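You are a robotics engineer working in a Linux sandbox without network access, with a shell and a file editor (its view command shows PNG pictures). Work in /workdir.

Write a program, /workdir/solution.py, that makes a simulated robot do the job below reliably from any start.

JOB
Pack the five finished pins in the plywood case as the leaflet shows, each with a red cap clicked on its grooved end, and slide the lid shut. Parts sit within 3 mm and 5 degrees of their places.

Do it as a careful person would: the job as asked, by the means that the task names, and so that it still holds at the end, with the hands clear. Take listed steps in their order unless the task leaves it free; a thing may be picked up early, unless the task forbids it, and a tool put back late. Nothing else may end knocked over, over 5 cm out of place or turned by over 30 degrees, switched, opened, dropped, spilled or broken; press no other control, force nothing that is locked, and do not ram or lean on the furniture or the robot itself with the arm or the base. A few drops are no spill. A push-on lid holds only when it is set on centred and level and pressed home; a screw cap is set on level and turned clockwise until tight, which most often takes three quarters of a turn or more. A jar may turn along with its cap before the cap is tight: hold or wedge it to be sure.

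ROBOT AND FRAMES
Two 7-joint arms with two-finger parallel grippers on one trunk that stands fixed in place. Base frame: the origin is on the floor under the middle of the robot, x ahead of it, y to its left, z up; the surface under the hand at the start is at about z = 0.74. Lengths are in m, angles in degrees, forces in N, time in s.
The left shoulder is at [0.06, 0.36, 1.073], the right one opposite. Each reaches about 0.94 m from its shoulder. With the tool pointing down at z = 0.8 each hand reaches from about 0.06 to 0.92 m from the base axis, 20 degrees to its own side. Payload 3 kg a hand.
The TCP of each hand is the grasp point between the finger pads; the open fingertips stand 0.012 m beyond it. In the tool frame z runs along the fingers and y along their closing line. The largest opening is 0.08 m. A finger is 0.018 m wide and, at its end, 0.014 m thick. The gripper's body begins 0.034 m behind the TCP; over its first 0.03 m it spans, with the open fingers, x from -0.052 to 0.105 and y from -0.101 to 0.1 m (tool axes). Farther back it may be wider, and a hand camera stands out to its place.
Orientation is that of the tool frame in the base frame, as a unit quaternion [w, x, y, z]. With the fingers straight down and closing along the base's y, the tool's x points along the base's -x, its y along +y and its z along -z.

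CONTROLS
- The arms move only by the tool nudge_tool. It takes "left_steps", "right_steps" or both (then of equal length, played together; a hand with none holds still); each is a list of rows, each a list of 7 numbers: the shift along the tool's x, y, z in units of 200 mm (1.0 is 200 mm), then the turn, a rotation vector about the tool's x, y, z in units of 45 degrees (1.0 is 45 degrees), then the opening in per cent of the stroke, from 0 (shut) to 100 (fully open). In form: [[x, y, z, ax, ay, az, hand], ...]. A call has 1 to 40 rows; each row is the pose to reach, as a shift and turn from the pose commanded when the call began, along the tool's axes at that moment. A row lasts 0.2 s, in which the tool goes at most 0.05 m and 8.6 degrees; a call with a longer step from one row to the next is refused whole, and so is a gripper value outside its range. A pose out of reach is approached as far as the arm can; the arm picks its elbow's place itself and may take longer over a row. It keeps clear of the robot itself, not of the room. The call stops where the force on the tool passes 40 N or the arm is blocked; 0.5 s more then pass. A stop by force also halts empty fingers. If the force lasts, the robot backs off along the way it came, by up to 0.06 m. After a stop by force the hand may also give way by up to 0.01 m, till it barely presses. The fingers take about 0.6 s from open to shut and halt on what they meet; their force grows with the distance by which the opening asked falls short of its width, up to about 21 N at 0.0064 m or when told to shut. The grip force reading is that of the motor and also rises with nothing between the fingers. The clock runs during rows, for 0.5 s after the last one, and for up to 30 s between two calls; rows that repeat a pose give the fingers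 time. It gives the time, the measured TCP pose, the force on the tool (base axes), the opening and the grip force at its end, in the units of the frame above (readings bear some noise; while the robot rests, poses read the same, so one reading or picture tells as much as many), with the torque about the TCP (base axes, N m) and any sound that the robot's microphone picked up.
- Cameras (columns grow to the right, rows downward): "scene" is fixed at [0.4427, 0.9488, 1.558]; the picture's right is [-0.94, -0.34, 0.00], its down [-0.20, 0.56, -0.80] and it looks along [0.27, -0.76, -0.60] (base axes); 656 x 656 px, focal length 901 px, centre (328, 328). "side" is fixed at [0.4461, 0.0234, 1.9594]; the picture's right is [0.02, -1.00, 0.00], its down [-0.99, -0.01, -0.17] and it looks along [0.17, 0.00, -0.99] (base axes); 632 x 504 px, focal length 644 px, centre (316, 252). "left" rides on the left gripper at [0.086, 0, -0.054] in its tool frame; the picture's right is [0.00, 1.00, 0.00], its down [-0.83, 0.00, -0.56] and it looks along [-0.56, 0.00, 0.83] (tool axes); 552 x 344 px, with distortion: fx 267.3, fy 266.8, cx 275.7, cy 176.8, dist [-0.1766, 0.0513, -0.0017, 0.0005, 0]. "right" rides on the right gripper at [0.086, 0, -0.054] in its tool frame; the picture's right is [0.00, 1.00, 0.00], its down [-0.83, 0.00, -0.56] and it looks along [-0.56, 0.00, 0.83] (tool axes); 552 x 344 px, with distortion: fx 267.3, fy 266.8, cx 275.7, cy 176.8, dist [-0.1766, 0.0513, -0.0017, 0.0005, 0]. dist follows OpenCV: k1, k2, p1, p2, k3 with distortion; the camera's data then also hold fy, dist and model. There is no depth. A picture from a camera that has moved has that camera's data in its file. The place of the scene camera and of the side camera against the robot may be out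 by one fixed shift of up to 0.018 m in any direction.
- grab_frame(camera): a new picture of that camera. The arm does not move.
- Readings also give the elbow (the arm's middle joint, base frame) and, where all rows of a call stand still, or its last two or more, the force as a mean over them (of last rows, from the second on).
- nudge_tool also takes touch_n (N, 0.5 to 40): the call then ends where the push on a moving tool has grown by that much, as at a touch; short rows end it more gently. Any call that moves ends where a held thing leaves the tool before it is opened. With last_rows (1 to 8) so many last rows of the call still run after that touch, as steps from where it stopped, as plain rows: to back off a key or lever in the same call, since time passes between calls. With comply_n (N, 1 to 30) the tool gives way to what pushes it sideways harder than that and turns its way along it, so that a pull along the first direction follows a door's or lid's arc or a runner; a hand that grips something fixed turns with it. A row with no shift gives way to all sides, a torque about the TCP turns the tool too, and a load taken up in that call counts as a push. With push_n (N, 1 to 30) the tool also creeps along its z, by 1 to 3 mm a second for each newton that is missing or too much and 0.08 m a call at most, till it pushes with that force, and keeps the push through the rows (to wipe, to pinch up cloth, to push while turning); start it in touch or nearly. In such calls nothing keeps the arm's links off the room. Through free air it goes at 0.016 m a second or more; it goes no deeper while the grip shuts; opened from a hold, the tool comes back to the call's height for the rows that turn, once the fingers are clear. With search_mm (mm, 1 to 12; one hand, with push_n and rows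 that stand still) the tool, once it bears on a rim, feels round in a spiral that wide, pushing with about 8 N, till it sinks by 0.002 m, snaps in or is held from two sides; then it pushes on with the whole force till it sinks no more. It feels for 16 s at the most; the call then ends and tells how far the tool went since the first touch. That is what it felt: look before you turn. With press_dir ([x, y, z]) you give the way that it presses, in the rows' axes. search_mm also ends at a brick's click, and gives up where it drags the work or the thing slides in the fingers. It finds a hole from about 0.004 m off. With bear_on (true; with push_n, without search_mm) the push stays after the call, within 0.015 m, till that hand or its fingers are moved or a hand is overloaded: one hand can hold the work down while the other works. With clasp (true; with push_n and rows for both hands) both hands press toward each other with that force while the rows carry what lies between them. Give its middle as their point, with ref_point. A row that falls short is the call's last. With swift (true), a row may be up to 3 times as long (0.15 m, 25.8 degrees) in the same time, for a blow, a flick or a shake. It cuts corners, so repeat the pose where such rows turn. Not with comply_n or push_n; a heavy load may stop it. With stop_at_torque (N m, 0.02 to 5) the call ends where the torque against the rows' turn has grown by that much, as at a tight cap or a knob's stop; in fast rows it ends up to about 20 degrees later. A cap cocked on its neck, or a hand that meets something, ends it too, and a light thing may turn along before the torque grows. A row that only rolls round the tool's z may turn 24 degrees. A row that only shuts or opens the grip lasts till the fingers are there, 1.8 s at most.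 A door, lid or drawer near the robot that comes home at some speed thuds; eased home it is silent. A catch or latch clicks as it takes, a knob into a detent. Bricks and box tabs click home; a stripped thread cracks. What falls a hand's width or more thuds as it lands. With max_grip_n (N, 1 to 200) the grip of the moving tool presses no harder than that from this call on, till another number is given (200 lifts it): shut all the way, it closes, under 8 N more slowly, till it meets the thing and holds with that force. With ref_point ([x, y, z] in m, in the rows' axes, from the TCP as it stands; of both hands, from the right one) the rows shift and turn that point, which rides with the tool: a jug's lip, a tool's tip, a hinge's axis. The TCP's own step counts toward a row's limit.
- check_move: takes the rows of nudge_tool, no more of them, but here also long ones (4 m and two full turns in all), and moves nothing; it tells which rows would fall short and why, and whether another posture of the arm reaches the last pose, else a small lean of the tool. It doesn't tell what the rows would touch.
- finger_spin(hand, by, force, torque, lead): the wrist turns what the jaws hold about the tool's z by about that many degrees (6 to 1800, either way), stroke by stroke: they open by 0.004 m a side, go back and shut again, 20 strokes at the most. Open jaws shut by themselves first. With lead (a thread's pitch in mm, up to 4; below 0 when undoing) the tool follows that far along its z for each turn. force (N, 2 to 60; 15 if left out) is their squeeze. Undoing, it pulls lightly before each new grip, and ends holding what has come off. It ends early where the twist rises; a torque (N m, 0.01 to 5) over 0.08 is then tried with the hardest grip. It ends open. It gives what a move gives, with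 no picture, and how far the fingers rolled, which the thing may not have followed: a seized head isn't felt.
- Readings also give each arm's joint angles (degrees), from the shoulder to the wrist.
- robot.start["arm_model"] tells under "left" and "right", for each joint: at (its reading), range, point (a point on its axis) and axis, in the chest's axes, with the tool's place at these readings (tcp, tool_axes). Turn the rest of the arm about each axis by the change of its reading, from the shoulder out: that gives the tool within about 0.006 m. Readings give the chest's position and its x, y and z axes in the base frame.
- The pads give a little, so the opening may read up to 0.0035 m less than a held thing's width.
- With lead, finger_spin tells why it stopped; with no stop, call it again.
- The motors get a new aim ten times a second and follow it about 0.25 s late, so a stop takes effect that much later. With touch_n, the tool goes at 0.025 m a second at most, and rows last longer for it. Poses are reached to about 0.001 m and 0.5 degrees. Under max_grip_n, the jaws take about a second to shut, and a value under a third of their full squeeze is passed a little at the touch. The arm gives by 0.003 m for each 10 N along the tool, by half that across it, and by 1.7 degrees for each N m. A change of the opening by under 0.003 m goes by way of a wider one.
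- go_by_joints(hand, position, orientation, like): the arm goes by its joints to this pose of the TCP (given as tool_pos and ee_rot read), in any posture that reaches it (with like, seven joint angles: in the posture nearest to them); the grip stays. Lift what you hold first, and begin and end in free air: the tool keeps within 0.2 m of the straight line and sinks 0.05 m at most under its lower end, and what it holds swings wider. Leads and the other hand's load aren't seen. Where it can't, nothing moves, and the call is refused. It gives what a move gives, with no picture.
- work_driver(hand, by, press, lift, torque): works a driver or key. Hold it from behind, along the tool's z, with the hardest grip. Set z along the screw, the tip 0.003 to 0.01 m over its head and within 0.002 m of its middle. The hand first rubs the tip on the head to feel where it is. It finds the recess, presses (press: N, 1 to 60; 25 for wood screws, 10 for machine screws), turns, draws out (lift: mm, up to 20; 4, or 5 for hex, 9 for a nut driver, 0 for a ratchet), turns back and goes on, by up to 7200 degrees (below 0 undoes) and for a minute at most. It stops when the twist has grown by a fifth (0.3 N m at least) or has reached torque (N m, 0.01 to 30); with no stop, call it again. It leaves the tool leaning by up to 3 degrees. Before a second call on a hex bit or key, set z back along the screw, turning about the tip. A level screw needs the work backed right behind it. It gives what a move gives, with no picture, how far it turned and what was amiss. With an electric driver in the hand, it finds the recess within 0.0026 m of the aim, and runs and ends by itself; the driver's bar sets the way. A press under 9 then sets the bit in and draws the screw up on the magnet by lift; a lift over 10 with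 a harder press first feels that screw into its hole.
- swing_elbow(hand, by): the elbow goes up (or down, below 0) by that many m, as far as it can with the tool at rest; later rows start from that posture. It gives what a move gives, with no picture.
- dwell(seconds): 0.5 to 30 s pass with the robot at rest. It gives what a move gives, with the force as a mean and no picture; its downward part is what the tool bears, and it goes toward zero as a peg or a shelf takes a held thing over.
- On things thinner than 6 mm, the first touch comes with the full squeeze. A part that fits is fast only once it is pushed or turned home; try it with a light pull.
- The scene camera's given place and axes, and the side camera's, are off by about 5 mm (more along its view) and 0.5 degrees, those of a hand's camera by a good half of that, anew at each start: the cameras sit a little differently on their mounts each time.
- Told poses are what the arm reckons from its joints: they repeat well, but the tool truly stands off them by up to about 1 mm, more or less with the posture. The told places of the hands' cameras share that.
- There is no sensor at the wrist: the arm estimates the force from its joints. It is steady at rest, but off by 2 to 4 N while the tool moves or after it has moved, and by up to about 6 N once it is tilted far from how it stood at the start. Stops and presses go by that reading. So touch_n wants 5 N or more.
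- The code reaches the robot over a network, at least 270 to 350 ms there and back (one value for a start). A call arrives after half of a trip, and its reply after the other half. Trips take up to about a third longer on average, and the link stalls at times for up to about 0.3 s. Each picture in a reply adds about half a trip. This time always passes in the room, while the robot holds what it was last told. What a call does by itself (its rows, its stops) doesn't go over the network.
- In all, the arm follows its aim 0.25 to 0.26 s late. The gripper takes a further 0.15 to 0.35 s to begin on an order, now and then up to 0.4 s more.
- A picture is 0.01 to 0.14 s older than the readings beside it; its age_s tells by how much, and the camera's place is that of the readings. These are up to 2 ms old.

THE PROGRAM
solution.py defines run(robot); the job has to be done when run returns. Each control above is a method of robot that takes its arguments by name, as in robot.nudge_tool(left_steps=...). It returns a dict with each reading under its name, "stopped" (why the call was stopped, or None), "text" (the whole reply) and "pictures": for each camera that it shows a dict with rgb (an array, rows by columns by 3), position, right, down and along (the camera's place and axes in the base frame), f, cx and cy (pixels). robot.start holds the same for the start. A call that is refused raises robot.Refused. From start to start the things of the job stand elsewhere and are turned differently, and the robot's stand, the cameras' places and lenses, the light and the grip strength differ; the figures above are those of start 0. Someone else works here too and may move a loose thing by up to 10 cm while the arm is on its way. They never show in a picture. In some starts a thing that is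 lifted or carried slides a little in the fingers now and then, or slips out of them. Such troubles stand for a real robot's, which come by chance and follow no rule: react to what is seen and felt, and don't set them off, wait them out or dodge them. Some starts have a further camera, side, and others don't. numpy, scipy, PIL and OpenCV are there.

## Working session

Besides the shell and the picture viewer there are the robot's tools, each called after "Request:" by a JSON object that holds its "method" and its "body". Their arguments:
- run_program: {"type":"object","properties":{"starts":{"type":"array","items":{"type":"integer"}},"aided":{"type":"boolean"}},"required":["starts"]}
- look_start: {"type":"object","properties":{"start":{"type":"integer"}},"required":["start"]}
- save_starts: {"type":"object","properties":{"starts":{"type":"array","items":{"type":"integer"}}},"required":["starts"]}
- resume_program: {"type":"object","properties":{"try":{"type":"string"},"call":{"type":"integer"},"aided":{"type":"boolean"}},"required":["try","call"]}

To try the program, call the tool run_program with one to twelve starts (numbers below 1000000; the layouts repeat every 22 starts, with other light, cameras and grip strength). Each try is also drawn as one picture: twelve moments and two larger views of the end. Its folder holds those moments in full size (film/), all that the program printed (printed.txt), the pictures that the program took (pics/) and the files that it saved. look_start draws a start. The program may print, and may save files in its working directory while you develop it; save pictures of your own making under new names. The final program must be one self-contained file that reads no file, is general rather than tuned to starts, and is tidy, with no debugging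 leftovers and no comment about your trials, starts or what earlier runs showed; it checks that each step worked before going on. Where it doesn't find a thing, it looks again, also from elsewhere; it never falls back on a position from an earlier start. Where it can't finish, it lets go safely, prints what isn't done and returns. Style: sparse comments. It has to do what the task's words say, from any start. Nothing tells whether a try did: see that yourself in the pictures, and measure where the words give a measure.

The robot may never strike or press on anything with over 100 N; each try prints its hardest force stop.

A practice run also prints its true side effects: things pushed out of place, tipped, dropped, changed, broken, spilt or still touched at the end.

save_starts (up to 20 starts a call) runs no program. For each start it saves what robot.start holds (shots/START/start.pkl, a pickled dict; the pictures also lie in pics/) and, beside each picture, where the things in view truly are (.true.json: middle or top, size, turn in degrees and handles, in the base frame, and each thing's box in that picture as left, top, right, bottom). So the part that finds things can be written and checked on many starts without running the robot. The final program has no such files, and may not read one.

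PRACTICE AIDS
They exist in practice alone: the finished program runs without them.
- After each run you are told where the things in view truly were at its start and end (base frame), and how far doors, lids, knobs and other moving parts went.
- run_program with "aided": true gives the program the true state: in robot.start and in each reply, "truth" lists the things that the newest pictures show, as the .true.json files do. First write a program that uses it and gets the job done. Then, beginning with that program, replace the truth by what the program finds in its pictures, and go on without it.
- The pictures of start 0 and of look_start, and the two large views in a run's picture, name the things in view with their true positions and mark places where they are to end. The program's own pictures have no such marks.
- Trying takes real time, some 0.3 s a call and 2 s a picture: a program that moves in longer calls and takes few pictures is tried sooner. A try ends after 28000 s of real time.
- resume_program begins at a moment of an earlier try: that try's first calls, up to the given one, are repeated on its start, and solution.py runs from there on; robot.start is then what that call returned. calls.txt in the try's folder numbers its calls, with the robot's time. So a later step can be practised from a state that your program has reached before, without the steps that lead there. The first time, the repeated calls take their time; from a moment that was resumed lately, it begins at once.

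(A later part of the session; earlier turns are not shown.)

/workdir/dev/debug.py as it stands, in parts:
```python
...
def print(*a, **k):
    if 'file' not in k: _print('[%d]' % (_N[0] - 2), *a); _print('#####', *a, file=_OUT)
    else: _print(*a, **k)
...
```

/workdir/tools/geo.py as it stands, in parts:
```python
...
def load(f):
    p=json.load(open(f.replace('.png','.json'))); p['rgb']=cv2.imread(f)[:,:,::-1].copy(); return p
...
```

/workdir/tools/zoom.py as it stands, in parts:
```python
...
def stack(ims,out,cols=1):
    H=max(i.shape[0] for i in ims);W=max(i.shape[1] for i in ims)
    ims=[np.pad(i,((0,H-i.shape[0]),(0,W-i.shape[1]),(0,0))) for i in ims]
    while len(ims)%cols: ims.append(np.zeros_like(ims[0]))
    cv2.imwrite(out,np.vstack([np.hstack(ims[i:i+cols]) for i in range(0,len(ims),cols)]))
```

```bash
cd /workdir; cat src/a_geometry.py src/b_shapes.py
```

```text
"""Pack five capped pins into the plywood case as the leaflet shows and slide the lid shut.

Lengths are in mm and angles in degrees. Poses are 4 x 4 matrices in the base frame. A part's
own frame has its origin in the middle of its foot, x away from the robot, y left and z up.
"""
from collections import Counter, namedtuple
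from contextlib import suppress
from copy import copy
from dataclasses import dataclass
from functools import lru_cache
from itertools import product

import cv2
import numpy as np
from scipy.spatial import ConvexHull, cKDTree
from scipy.spatial.transform import Rotation

TABLE = 740.0
ORIGIN, DOWN = np.eye(4), np.diag([-1.0, 1.0, -1.0, 1.0])


# ---------------------------------------------------------------- geometry

def shift(x=0.0, y=0.0, z=0.0):
    pose = np.eye(4)
    pose[:3, 3] = x, y, z
    return pose


def twist(step):
    """A shift and a rotation vector as a pose, or rows of them as a stack of poses."""
    step = np.asarray(step, float)
    pose = np.tile(np.eye(4), step.shape[:-1] + (1, 1))
    pose[..., :3, 3], pose[..., :3, :3] = step[..., :3], Rotation.from_rotvec(np.radians(step[..., 3:])).as_matrix()
    return pose


def untwist(pose):
    return np.r_[pose[:3, 3], np.degrees(Rotation.from_matrix(pose[:3, :3]).as_rotvec())]


def turn(x=0.0, y=0.0, z=0.0):
    return twist((0, 0, 0, x, y, z))


def inv(pose):
    return np.linalg.inv(pose)


def apply(pose, points):
    origin = pose[:3, 3] if pose.ndim == 2 else pose[:, None, :3, 3]
    return np.asarray(points, float) @ np.swapaxes(pose[..., :3, :3], -1, -2) + origin


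def on_table(x, y, yaw=0.0):
    return shift(x, y, TABLE) @ turn(z=yaw)


def at(position, pose):
    """The pose's orientation at another position."""
    return shift(*position - pose[:3, 3]) @ pose


def moved(pose, step, about):
    """The pose after a step that is given in a frame of its own."""
    return pose @ about @ twist(step) @ inv(about)


def raised(pose, height):
    return shift(z=height) @ pose


def pitched(azimuth, pitch):
    """The tool, camera on top, swung up from pointing down toward the azimuth."""
    return turn(z=azimuth) @ turn(y=-pitch) @ turn(z=180) @ DOWN


def spanning(start, end):
    """The frame midway between two points, with y along them and z upward."""
    y, pose = unit(end - start), shift(*(start + end) / 2)
    x = unit(np.cross(y, [0, 0, 1]))
    pose[:3, :3] = np.c_[x, y, np.cross(x, y)]
    return pose


def bearing(vector):
    return float(np.degrees(np.arctan2(vector[1], vector[0])))


def heading(pose):
    return bearing(pose[:, 0])


def apart(a, b):
    return float(np.linalg.norm(a[:2, 3] - b[:2, 3]))


def gaps(a, b):
    """The distance and the angle between two poses."""
    return np.linalg.norm(untwist(inv(a) @ b).reshape(2, 3), axis=1)


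def blend(a, b, part):
    return a @ twist(untwist(inv(a) @ b) * part)


def slid(a, b, part):
    """That part of the way from a to b, along a straight line."""
    return at(a[:3, 3] + part * (b - a)[:3, 3], blend(a, b, part))


def unit(vectors):
    return vectors / (np.linalg.norm(vectors, axis=-1, keepdims=True) + 1e-12)


def grid(*axes):
    return np.stack(np.meshgrid(*axes, indexing='ij'), -1).astype(float)


def corners(x, y, z):
    return np.array(list(product(x, y, z)), float)


def pierced(points, eye, planes):
    """Which points a convex solid hides from the eye."""
    depth = points @ planes[:, :3].T + planes[:, 3] + 0.1
    rate = (eye - points) @ planes[:, :3].T
    cross = -depth / np.where(np.abs(rate) < 1e-9, 1e-9, rate)
    enter = np.where(rate < 0, cross, 0).max(1).clip(0)
    leave = np.where(rate >= 0, cross, 1).min(1).clip(None, 1)
    return leave > enter


# ---------------------------------------------------------------- the parts

class Shape:
    """Straight edges, turned outlines (radius, height) about z, and the convex solids behind them."""

    def __init__(self, size, solids, lines=(), turned=(), spacing=2.0, plain=0.07):
        self.size, self.turned, self.plain = np.array(size, float), turned, plain
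        self.planes = [np.unique(ConvexHull(s).equations.round(6), axis=0) for s in solids]
        self.spacing, self.cloud = spacing, np.unique(np.concatenate([self.skin(s) for s in solids]), axis=0)
        self.edges = [self.along(a, b) for line in lines for a, b in zip(line, line[1:])]
        self.hull = np.concatenate([*solids, *[drum(radius, [z]) for profile in turned for radius, z in profile]])
        self.middle = shift(z=size[2] / 2)

    def along(self, a, b):
        a, b = np.array(a, float), np.array(b, float)
        count = max(1, int(np.linalg.norm(b - a) / self.spacing))
        points = a + (np.arange(1, count + 1) / (count + 1))[:, None] * (b - a)
        return points, np.tile(unit(b - a), (count, 1))

    def rims(self, profile, eye):
        angle = np.radians(np.arange(0, 360, 9))
        out = np.stack([np.cos(angle), np.sin(angle), 0 * angle], 1)
        facing, distance = np.arctan2(eye[1], eye[0]), np.hypot(eye[0], eye[1])
        for (r0, z0), (r1, z1), (r2, z2) in zip(profile, profile[1:], profile[2:]):
            ring = r1 * out + [0, 0, z1]
            below = ((eye - ring) * ((z1 - z0) * out + [0, 0, r0 - r1])).sum(1) > 0
            above = ((eye - ring) * ((z2 - z1) * out + [0, 0, r1 - r2])).sum(1) > 0
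            yield ring[below != above], np.cross([0, 0, 1], out)[below != above]
            if r1 == r2 < distance:
                for side in facing + np.array([-1, 1]) * np.arccos(r1 / distance):
                    x, y = r1 * np.cos(side), r1 * np.sin(side)
                    yield self.along((x, y, z1), (x, y, z2))

    def hides(self, points, eye):
        return np.any([pierced(points, eye, planes) for planes in self.planes], axis=0)

    def gap(self, points):
        """About how far the nearest of the points is outside the shape."""
        return min((points @ planes[:, :3].T + planes[:, 3]).max(1).min() for planes in self.planes)

    def outline(self, eye):
        """Points on the edges that the eye sees, their directions and the edge each is on."""
        edges = self.edges + [rim for profile in self.turned for rim in self.rims(profile, eye)]
        points, directions = (np.concatenate(part) for part in zip(*edges))
        edge = np.concatenate([np.full(len(e[0]), k) for k, e in enumerate(edges)])
        seen = ~self.hides(points, eye)
        return points[seen], directions[seen], edge[seen]

    def wire(self, count=72):
        """Some edge points and their directions: of all edges, or of a turned shape as seen along x."""
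        edges = self.outline(np.array([200, 0, self.size[2] / 2]))[:2] if self.turned else map(np.concatenate, zip(*self.edges))
        return [part[np.linspace(0, len(part) - 1, count).astype(int)] for part in edges]

    def skin(self, solid):
        """Points on a solid's top, or all over it if the shape is slim enough to fall over."""
        spans = [np.linspace(a, b, int((b - a) / 10.5) + 2) for a, b in zip(np.min(solid, 0), np.max(solid, 0))]
        return grid(*spans[:2], spans[2] if self.size[0] < 20 else spans[2][-1:]).reshape(-1, 3)


def loop(x, y, z):
    return [(x[0], y[0], z), (x[1], y[0], z), (x[1], y[1], z), (x[0], y[1], z), (x[0], y[0], z)]


def posts(x, y, z):
    return [[(a, b, z[0]), (a, b, z[1])] for a in x for b in y]


def drum(radius, z):
    return [(radius * np.cos(a), radius * np.sin(a), h) for a in np.arange(12) * np.pi / 6 for h in z]


FLOOR, LEDGE, RIM = 6.0, 46.2, 58.0
INNER_X, INNER_Y, SLOT_X, PITCH = 79.25, 85.25, 38.0, 32.0
PIN_LEVEL, PIN_FOOT, PIN_LENGTH, CAPPED_LENGTH, HOLE_PITCH = 26.5, 8.0, 150.0, 153.0, 45.0
HANDLE_X, PLATE, HANDLE_TOP = -71.5, 4.0, 24.0


def case_shape():
    x, y = INNER_X, INNER_Y
    solids = [corners((-88, 88), (-95, 95), (0, FLOOR)), corners((-88, -x), (-95, 95), (0, LEDGE)),
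              corners((x, 88), (-95, 95), (0, RIM))]
    lines = [loop((-x, x), (-y, y), FLOOR)]
    for s in (-1, 1):
        solids += [corners((-88, 88), (s * y, s * 95), (0, LEDGE)), corners((-76, 88), (s * y, s * 95), (52.2, RIM)),
                   corners((-76, 88), (s * 90.5, s * 95), (0, RIM))]
        solids += [corners((c - 12.4, c + 12.4), (s * 78.7, s * y), (0, 44)) for c in (-SLOT_X, SLOT_X)]
        lines += [[(x, 0, RIM), (x, s * y, RIM), (-76, s * y, RIM), (-76, s * 95, RIM), (88, s * 95, RIM), (88, 0, RIM)],
                  [(-x, 0, LEDGE), (-x, s * y, LEDGE), (x, s * y, LEDGE)],
                  [(-88, 0, LEDGE), (-88, s * 95, LEDGE), (-88, s * 95, 0)], [(88, s * 95, 0), (88, s * 95, RIM)]]
    return Shape((176, 190, RIM), solids, lines, spacing=2.5)


def comb_shape(teeth, back, **options):
    """A comb with the tips of its teeth and its back at those heights."""
    root, ends = teeth + 8 * np.sign(back - teeth), [(84.5, back), (-84.5, back)]
    edge = [(-84.5, teeth), *[(y + 8 * k, teeth if k else root) for y in PITCH * np.arange(-2, 3) for k in (-1, 0, 1)],
            (84.5, teeth)]
    solids = [[(x, y, z) for x in (-6, 6) for y, h in pair for z in (back, h)] for pair in zip(edge, edge[1:])]
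    lines = [[(x, y, z) for y, z in edge + ends + edge[:1]] for x in (-6, 6)]
    lines += [[(-6, y, z), (6, y, z)] for y, z in edge + ends]
    solids.append(corners((-6, 6), (-84.5, 84.5), (back, root)))
    return Shape((12, 169, max(teeth, back)), solids, lines, spacing=1.5, **options)


def block_shape():
    x, y = (-35, 35), (-115, 115)
    lines = [loop(x, y, 32)] + posts(x, y, (0, 32)) + [[(x[0], end, 0), (x[1], end, 0)] for end in y]
    return Shape((70, 230, 32), [corners(x, y, (0, 32))], lines, spacing=2.5)


def lid_shape():
    x, y = (HANDLE_X - 8, HANDLE_X + 8), (-27.5, 27.5)
    plate = [(-83.5, -89.5), (77.5, -89.5), (83.5, -86.5), (83.5, 86.5), (77.5, 89.5), (-83.5, 89.5), (-83.5, -89.5)]
    solids = [[(*p, z) for p in plate for z in (0, PLATE)], corners(x, y, (0, HANDLE_TOP))]
    lines = [[(*p, PLATE) for p in plate], loop(x, y, HANDLE_TOP)] + posts(x, y, (PLATE, HANDLE_TOP))
    return Shape((167, 179, PLATE), solids, lines)


def cap_profile(z):
    return [(0, z), (8.5, z), (8.5, z + 16.5), (7.0, z + 18), (0, z + 18)]


PIN_PROFILE = [(0, 0), (5, 0), (6, 1), (6, PIN_LENGTH - 1), (5, PIN_LENGTH), (0, PIN_LENGTH)]
SHAPES = {
    'case': case_shape(),
    'beech comb': comb_shape(20, 0),
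    'black comb': comb_shape(0, 17, plain=0.045),
    'block': block_shape(),
    'lid': lid_shape(),
    'cap': Shape((17, 17, 18), [drum(7.0, (0.5, 17.5))], turned=[cap_profile(0)], spacing=1.0),
    'pin': Shape((12, 12, PIN_LENGTH), [drum(5.0, (1, 149))], turned=[PIN_PROFILE]),
    'capped pin': Shape((17, 17, CAPPED_LENGTH), [drum(5.0, (1, 149)), drum(8.3, (135.2, 151))],
                        turned=[PIN_PROFILE, cap_profile(CAPPED_LENGTH - 18)], spacing=1.5),
}
FINGER_CORNERS = np.r_[corners((-11, 11), (-0.5, 17), (-7, 14)), corners((-13, 13), (8, 29), (-45, -18))]
FINGER = Shape((0, 0, 0), [FINGER_CORNERS])
```

```bash
cd /workdir; ls shots/0 shots/0/pics; python3 - <<'EOF'
import json,glob
for n in (0,1,2):
    for f in sorted(glob.glob(f'shots/{n}/pics/*.true.json')):
        d=json.load(open(f))
        print(f, [ (o['name']) for o in (d if isinstance(d,list) else d.get('things',d))][:30])
EOF
```

```text
shots/0:
pics
start.pkl

shots/0/pics:
000_left.json
000_left.png
000_left.true.json
000_right.json
000_right.png
000_right.true.json
000_scene.json
000_scene.png
000_scene.true.json
000_side.json
000_side.png
000_side.true.json
shots/0/pics/000_left.true.json ['plywood case', 'beech comb', 'black comb', 'beech comb', 'black comb', 'finished steel pin', 'finished steel pin', 'finished steel pin', 'finished steel pin', 'finished steel pin', 'sliding plywood lid', 'red end cap', 'red end cap', 'red end cap', 'red end cap', 'red end cap']
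shots/0/pics/000_right.true.json ['plywood case', 'beech comb', 'black comb', 'beech comb', 'black comb', 'finished steel pin', 'finished steel pin', 'finished steel pin', 'finished steel pin', 'finished steel pin', 'sliding plywood lid', 'red end cap', 'red end cap', 'red end cap', 'red end cap', 'red end cap']
shots/0/pics/000_scene.true.json ['plywood case', 'beech comb', 'black comb', 'beech comb', 'black comb', 'finished steel pin', 'finished steel pin', 'finished steel pin', 'finished steel pin', 'finished steel pin', 'sliding plywood lid', 'red end cap', 'red end cap', 'red end cap', 'red end cap', 'red end cap']
shots/0/pics/000_side.true.json ['plywood case', 'beech comb', 'black comb', 'beech comb', 'black comb', 'finished steel pin', 'finished steel pin', 'finished steel pin', 'finished steel pin', 'finished steel pin', 'sliding plywood lid', 'red end cap', 'red end cap', 'red end cap', 'red end cap', 'red end cap']
shots/1/pics/000_left.true.json ['plywood case', 'beech comb', 'black comb', 'beech comb', 'black comb', 'finished steel pin', 'finished steel pin', 'finished steel pin', 'finished steel pin', 'finished steel pin', 'sliding plywood lid', 'red end cap', 'red end cap', 'red end cap', 'red end cap', 'red end cap']
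shots/1/pics/000_right.true.json ['plywood case', 'beech comb', 'black comb', 'beech comb', 'black comb', 'finished steel pin', 'finished steel pin', 'finished steel pin', 'finished steel pin', 'finished steel pin', 'sliding plywood lid', 'red end cap', 'red end cap', 'red end cap', 'red end cap', 'red end cap']
shots/1/pics/000_scene.true.json ['plywood case', 'beech comb', 'black comb', 'beech comb', 'black comb', 'finished steel pin', 'finished steel pin', 'finished steel pin', 'finished steel pin', 'finished steel pin', 'sliding plywood lid', 'red end cap', 'red end cap', 'red end cap', 'red end cap', 'red end cap']
shots/1/pics/000_side.true.json ['plywood case', 'beech comb', 'black comb', 'beech comb', 'black comb', 'finished steel pin', 'finished steel pin', 'finished steel pin', 'finished steel pin', 'finished steel pin', 'sliding plywood lid', 'red end cap', 'red end cap', 'red end cap', 'red end cap', 'red end cap']
shots/2/pics/000_left.true.json ['plywood case', 'beech comb', 'black comb', 'beech comb', 'black comb', 'finished steel pin', 'finished steel pin', 'finished steel pin', 'finished steel pin', 'finished steel pin', 'sliding plywood lid', 'red end cap', 'red end cap', 'red end cap', 'red end cap', 'red end cap']
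shots/2/pics/000_right.true.json ['plywood case', 'beech comb', 'black comb', 'beech comb', 'black comb', 'finished steel pin', 'finished steel pin', 'finished steel pin', 'finished steel pin', 'finished steel pin', 'sliding plywood lid', 'red end cap', 'red end cap', 'red end cap', 'red end cap', 'red end cap']
shots/2/pics/000_scene.true.json ['plywood case', 'beech comb', 'black comb', 'beech comb', 'black comb', 'finished steel pin', 'finished steel pin', 'finished steel pin', 'finished steel pin', 'finished steel pin', 'sliding plywood lid', 'red end cap', 'red end cap', 'red end cap', 'red end cap', 'red end cap']
shots/2/pics/000_side.true.json ['plywood case', 'beech comb', 'black comb', 'beech comb', 'black comb', 'finished steel pin', 'finished steel pin', 'finished steel pin', 'finished steel pin', 'finished steel pin', 'sliding plywood lid', 'red end cap', 'red end cap', 'red end cap', 'red end cap', 'red end cap']
```

```bash
cd /workdir; cat > /tmp/leaf.py <<'EOF'
import cv2, numpy as np, pickle, sys
tiles=[]
for n in range(22):
    s=pickle.load(open(f'shots/{n}/start.pkl','rb'))
    cam = 'scene'
    p=s['pictures'][cam]; rgb=p['rgb']
    # plane of leaflet approx: foot x=0.97, leaning back
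    u=np.linspace(0.32,-0.32,560); v=np.linspace(0.34,-0.02,315)
    U,V=np.meshgrid(u,v)
    a=np.radians(25)
    P=np.stack([0.98+V*np.sin(a),U,0.74+V*np.cos(a)],-1)-np.array(p['position'])
    z=P@np.array(p['along']); x=P@np.array(p['right'])/z*p['f']+p['cx']; y=P@np.array(p['down'])/z*p['f']+p['cy']
    t=cv2.remap(rgb,x.astype('f4'),y.astype('f4'),cv2.INTER_CUBIC)
    t=cv2.resize(t,(392,220),interpolation=cv2.INTER_AREA)
    cv2.putText(t,str(n),(2,14),0,.5,(255,255,0),1)
    tiles.append(t)
tiles+= [0*tiles[0]]*2
cv2.imwrite('view/a.png',np.vstack([np.hstack(tiles[k:k+4]) for k in range(0,24,4)])[...,::-1])
EOF
python3 /tmp/leaf.py
```

```text
(no output)
```

View /workdir/view/a.png

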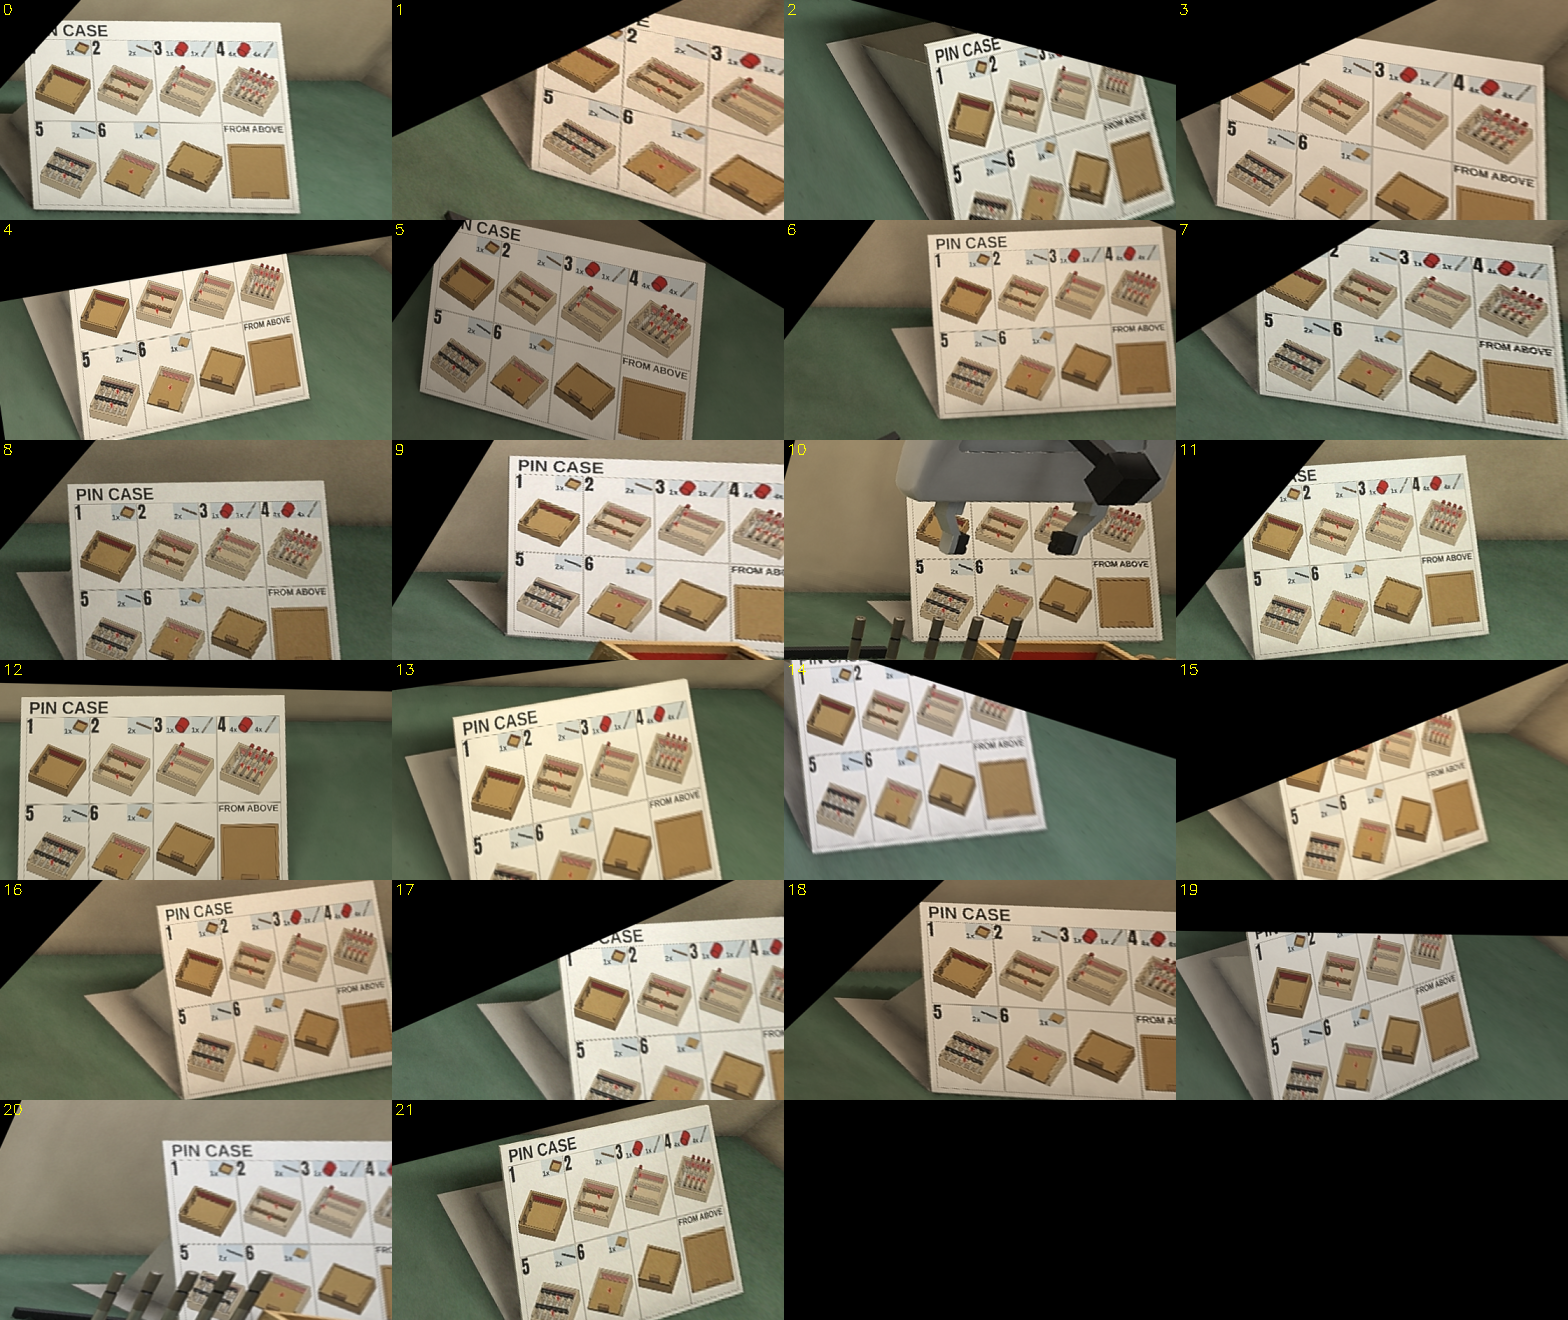

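```bash
cd /workdir; ls runs/038_start107 | head -20; cat src/c_vision.py
```

```text
calls.txt
film
film.png
log.pkl
pics
printed.txt
snap.pkl
solution.py
trace.txt
# ---------------------------------------------------------------- vision

@dataclass(eq=False)
class Thing:
    kind: str
    pose: np.ndarray
    score: float = 0.0

    @property
    def shape(self):
        return SHAPES[self.kind]

    def cloud(self):
        return apply(self.pose, self.shape.cloud)

    def middle(self):
        return self.pose @ self.shape.middle

    def lowest(self):
        return apply(self.pose, self.shape.hull)[:, 2].min()

    def stands(self):
        return self.pose[2, 2] > 0.995 and abs(self.pose[2, 3] - TABLE) < 0.1


class Shot:
    """A hand camera's picture, with the place it was taken from."""

    def __init__(self, picture, tool, opening, mount):
        self.lens, self.tool = picture, tool
        self.fingers = [tool @ turn(z=side) @ shift(y=opening / 2) for side in (0, 180)]
        self.told = self.told_pose(picture)
        self.pose = self.told @ mount
        rgb = np.asarray(picture['rgb'], np.float32)
        self.linear = cv2.GaussianBlur((rgb / 255) ** 2.2, (0, 0), 0.5)
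        self.log = np.log(cv2.GaussianBlur(rgb, (0, 0), 0.8) + 12)
        du, dv = (cv2.Sobel(self.log, cv2.CV_32F, k, 1 - k, scale=1 / 8) for k in (1, 0))
        self.tensor = np.stack([(du * du).sum(2), (du * dv).sum(2), (dv * dv).sum(2)], -1)

    @staticmethod
    def told_pose(picture):
        pose = shift(*1000 * np.array(picture['position']))
        axes = np.array([picture['right'], picture['down'], picture['along']]).T
        pose[:3, :3] = Rotation.from_matrix(axes).as_matrix()
        return pose

    def pixels(self, local):
        lens = self.lens
        k1, k2, p1, p2, k3 = lens.get('dist', (0,) * 5)
        depth = np.maximum(local[..., 2], 1.0)
        x, y = np.clip(local[..., 0] / depth, -3, 3), np.clip(local[..., 1] / depth, -3, 3)
        r = x * x + y * y
        gain = 1 + r * (k1 + r * (k2 + r * k3))
        u = x * gain + 2 * p1 * x * y + p2 * (r + 2 * x * x)
        v = y * gain + 2 * p2 * x * y + p1 * (r + 2 * y * y)
        return np.stack([lens['f'] * u + lens['cx'], lens.get('fy', lens['f']) * v + lens['cy']], -1)

    def project(self, points):
        return self.pixels(apply(inv(self.pose), points))

    def sees(self, points, others=()):
        """Which points are in the picture and not behind the fingers or the other things."""
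        pixel = self.project(points)
        seen = np.all((pixel > 3) & (pixel < np.array(self.log.shape[1::-1]) - 4), axis=-1)
        for shape, pose in [(FINGER, f) for f in self.fingers] + [(t.shape, t.pose) for t in others]:
            seen &= ~shape.hides(apply(inv(pose), points), apply(inv(pose), self.pose[:3, 3]))
        return seen

    def cover_fingers(self, image, value):
        for finger in self.fingers:
            cv2.fillConvexPoly(image, cv2.convexHull(self.project(apply(finger, FINGER_CORNERS)).astype(np.int32)), value)
        return image

    def outline(self, shape, pose, others):
        """Visible edge points: place on the shape, pixel, normal, edge number, pixels per camera mm."""
        points, directions, edge = shape.outline(apply(inv(pose), self.pose[:3, 3]))
        seen = self.sees(apply(pose, points), others)
        to_camera = inv(self.pose) @ pose
        local = apply(to_camera, points[seen])
        pixel = self.pixels(local)
        slope = np.stack([(self.pixels(local + 0.01 * e) - pixel) / 0.01 for e in np.eye(3)], -1)
        tangent = unit(np.einsum('nij,nj->ni', slope, directions[seen] @ to_camera[:3, :3].T))
        return points[seen], pixel, tangent[:, ::-1] * [-1, 1], edge[seen], slope

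    def crispness(self, pixel, normal, plain):
        """From 0 to 1: how plainly an edge with that normal passes through each pixel."""
        uu, uv, vv = np.moveaxis(sample(self.tensor, pixel), -1, 0)
        across = uu * normal[..., 0] ** 2 + 2 * uv * normal[..., 0] * normal[..., 1] + vv * normal[..., 1] ** 2
        lead = np.sqrt(across.clip(0)) - np.sqrt((uu + vv - across).clip(0))
        return np.tanh(lead.clip(0) / plain)

    def nearest_edges(self, pixel, normal, reach):
        """How far along each normal the picture has an edge, and how much to trust it."""
        steps = np.arange(-reach - 1, reach + 1.01, 0.5)
        line = pixel[:, None] + steps[:, None] * normal[:, None]
        side = 1.2 * normal[:, None, ::-1] * [-1, 1]
        values = sum(sample(self.linear, line + k * side, cv2.INTER_CUBIC) for k in (-1, 0, 1)) / 3
        change = np.linalg.norm(values[:, 2:] - values[:, :-2], axis=2)
        contrast = change / (np.linalg.norm(values[:, 1:-1], axis=2) + 0.02)
        peak = (change[:, 1:-1] >= change[:, :-2]) & (change[:, 1:-1] > change[:, 2:])
        merit = peak * np.tanh(contrast[:, 1:-1] / 0.3) * np.exp(-(steps[2:-2] / reach) ** 2)
        rows, best = np.arange(len(pixel)), merit.argmax(1) + 1
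        a, b, c = (change[rows, best + k] for k in (-1, 0, 1))
        offset = steps[best + 1] + 0.25 * ((a - c) / np.minimum(a - 2 * b + c, -1e-9)).clip(-1, 1)
        return offset, (merit.max(1) > 0) * ((contrast[rows, best] - 0.03) / 0.15).clip(0, 1)


def sample(image, pixel, mode=cv2.INTER_LINEAR, outside=0.0):
    pixel = np.asarray(pixel, np.float32)
    if not pixel.size:
        return np.zeros(pixel.shape[:-1] + image.shape[2:], np.float32)
    sheet = pixel if pixel.ndim == 3 else pixel[None]
    return cv2.remap(image, sheet, None, mode, borderValue=outside).reshape(pixel.shape[:-1] + image.shape[2:])


def motion(points, slope, to_camera):
    """Pixels per mm and per degree of the shape's six motions, for each point."""
    linear = slope @ to_camera[:3, :3]
    return np.concatenate([linear, np.radians(np.cross(points[:, None], linear))], 2)


def support(shots, shape, pose, others=()):
    """From 0 to 1: how much of a shape's outline the pictures show."""
    values = np.concatenate([shot.crispness(*shot.outline(shape, pose, others)[1:3], shape.plain) for shot in shots])
    return float(values.mean()) if len(values) >= 12 else 0.0


def align(shots, shape, pose, spans, about, others):
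    """The best pose on a lattice that spans so far along each of the shape's motions."""
    views = []
    for shot in shots:
        points, pixel, normal, _, slope = shot.outline(shape, pose, others)
        if len(points) >= 12:
            pick = np.linspace(0, len(points) - 1, min(len(points), 160 // len(shots))).astype(int)
            rate = motion(apply(inv(about), points[pick]), slope[pick], inv(shot.pose) @ pose @ about)
            views.append((shot, pixel[pick], normal[pick], rate))
    if not views:
        return pose
    speed = np.percentile(np.linalg.norm(np.concatenate([view[3] for view in views]), axis=1), 85, axis=0)
    halves = np.array(spans) * speed / 1.5
    while np.prod(2 * np.ceil(halves) + 1) > 9000:
        halves *= 0.9
    steps = grid(*[np.linspace(-s, s, 2 * int(n) + 1) for s, n in zip(spans, np.ceil(halves))]).reshape(-1, 6)
    merit = np.mean([shot.crispness(pixel + (steps @ rate.reshape(-1, 6).T).reshape(len(steps), -1, 2), normal, shape.plain).mean(1)
                     for shot, pixel, normal, rate in views], axis=0)
    merit -= 0.02 * ((steps / (np.array(spans) + 1e-9)) ** 2).sum(1)
    return moved(pose, steps[merit.argmax()], about)


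def edge_equations(shot, shape, pose, reach, about, others):
    """Rates for the shape's and the camera's motions, the offsets to explain, and their weights."""
    points, pixel, normal, edge, slope = shot.outline(shape, pose, others)
    offset, trust = shot.nearest_edges(pixel, normal, reach)
    if reach < 3.5:
        gap = pixel[:, None] - pixel
        crowded = (np.abs(gap).max(2) < 3) & (edge[:, None] != edge) & (np.abs(normal @ normal.T) > 0.8)
        trust = trust * np.where(crowded.any(1), 0.1, 1)
    to_camera = inv(shot.pose) @ pose
    own = motion(apply(inv(about), points), slope, to_camera @ about)
    camera = -motion(apply(to_camera, points), slope, np.eye(4))
    return np.einsum('ni,nij->nj', normal, np.concatenate([own, camera], 2)), offset, trust


def robust_step(rates, offset, trust, give, strayed, scale):
    step, stiffness = np.zeros(len(give)), 1 / (np.array(give) + 1e-4) ** 2
    for _ in range(8):
        weight = 0.5 * trust / (1 + ((offset - rates @ step) / scale) ** 2) ** 2
        step = np.linalg.solve(rates.T @ (rates * weight[:, None]) + np.diag(stiffness),
                               rates.T @ (weight * offset) - stiffness * strayed)
        scale = max(0.8 * scale, 0.4)
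    return step


def fit(shots, kind, guess, give, spans=None, about=ORIGIN, others=()):
    """Lay a part's edges on the pictures'. give: how far each motion, in the frame about, may be off the guess."""
    shape = SHAPES[kind]
    pose = guess if spans is None else align(shots, shape, guess, spans, about, others)
    for reach in (4, 3, 2, 2):
        rates, offset, trust = map(np.concatenate, zip(*[edge_equations(s, shape, pose, reach, about, others) for s in shots]))
        strayed = untwist(inv(guess @ about) @ pose @ about)
        pose = moved(pose, robust_step(rates[:, :6], offset, trust, give, strayed, reach / 2), about)
    return Thing(kind, pose, support(shots, shape, pose, others))


# Shifts by which a part's edges can be taken for one another.
ALIASES = {'case': [(10, 0, 0), (0, 10, 0)], 'capped pin': [(0, 0, 10), (0, 0, 20)],
           **dict.fromkeys(('beech comb', 'black comb'), [(0, 10, 0), (0, 20, 0)])}


def refit(shot, thing, slack, others):
    """A thing that may have slid or turned a little on what it lies on."""
    slides = [np.zeros(3)] + [way * np.array(alias) for alias in ALIASES.get(thing.kind, ()) for way in (-1, 1)]
    about, turns = inv(thing.pose) @ shift(*thing.middle()[:3, 3]), thing.kind != 'cap' or not thing.stands()
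    seen = [fit([shot], thing.kind, thing.pose @ shift(*slide), (6, 6, 0, 0, 0, 4 * turns),
                (slack, slack, 0, 0, 0, turns * slack / 2), about, others) for slide in slides]
    return max(seen, key=lambda found: found.score - apart(found.middle(), thing.middle()) / 250)


# Where to begin looking for a held part: slid along the pads, sunk, and swung about the closing line.
Slips = namedtuple('Slips', 'slid sunk swung least')
SLIPS = {'capped pin': Slips(range(-54, 25, 6), [0], (0, -8, 8), 0.55), 'cap': Slips([0], (0, 4, 8), [0], 0.55),
         'beech comb': Slips(range(-12, 13, 6), (0, 5), (0, -8, 8), 0.52), 'black comb': Slips([0], [0], (0, -6, 6), 0.64),
         'lid': Slips(range(-12, 13, 6), (0, 5), (0, -8, 8), 0.55)}


def fit_held(shot, kind, grip):
    """A held part, and how far it has slid, sunk and swung in the fingers."""
    about, tries = inv(grip) @ shift(z=4), []
    give = (1.5, 0.6, 1.5, 1, 1, 0.5) if kind == 'cap' else (3, 0.6, 1.5, 1, 4, 0.5)
    for x, z, swing in product(*SLIPS[kind][:3]):
        guess = moved(shot.tool @ grip, (x, 0, z, 0, swing, 0), about)
        seen = fit([shot], kind, guess, give, (give[0], 0.6, 2.5, 0, give[4], 0), about)
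        tries.append((seen, np.abs(untwist(inv(shot.tool @ grip @ about) @ seen.pose @ about)[::2])))
    return max(tries, key=lambda pair: pair[0].score - pair[1] @ [1 / 600, 1 / 150, 1 / 400])


def calibrate(shots, pose, others=()):
    """The camera's error on its mount, from several pictures of the case at rest."""
    shape, count, mount, level = SHAPES['case'], len(shots), np.eye(4), pose
    poses = [fit([s], 'case', pose, (20, 20, 10, 0.5, 0.5, 10), (12, 12, 9, 0, 0, 0), others=others).pose for s in shots]
    give = np.r_[50, 50, 0.3, 0, 0, 20, 3, 3, 6, 0.4, 0.4, 0.4, np.tile([0.25, 0.25, 0.25, 0.03, 0.03, 0.03], count)]
    for reach in (4, 3, 3, 2, 2):
        blocks = []
        for k, shot in enumerate(shots):
            rates, offset, trust = edge_equations(shot, shape, poses[k], reach, ORIGIN, others)
            offset = offset + rates[:, :6] @ untwist(inv(pose) @ poses[k])
            blocks.append((np.c_[rates, np.kron(np.eye(count)[k], rates[:, :6])], offset, trust))
        rates, offset, trust = (np.concatenate(part) for part in zip(*blocks))
        start = np.r_[np.zeros(12), np.concatenate([untwist(inv(pose) @ p) for p in poses])]
        strayed = np.r_[untwist(inv(level) @ pose), untwist(mount), np.zeros(6 * count)]
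        step = start + robust_step(rates, offset - rates @ start, trust, give, strayed + start, reach / 2)
        pose, mount = pose @ twist(step[:6]), mount @ twist(step[6:12])
        poses = [pose @ twist(own) for own in step[12:].reshape(count, 6)]
        for shot in shots:
            shot.pose = shot.told @ mount
    scatter = max(apart(pose, p) for p in poses)
    return mount, Thing('case', pose, min(support([s], shape, pose, others) for s in shots)), scatter
```

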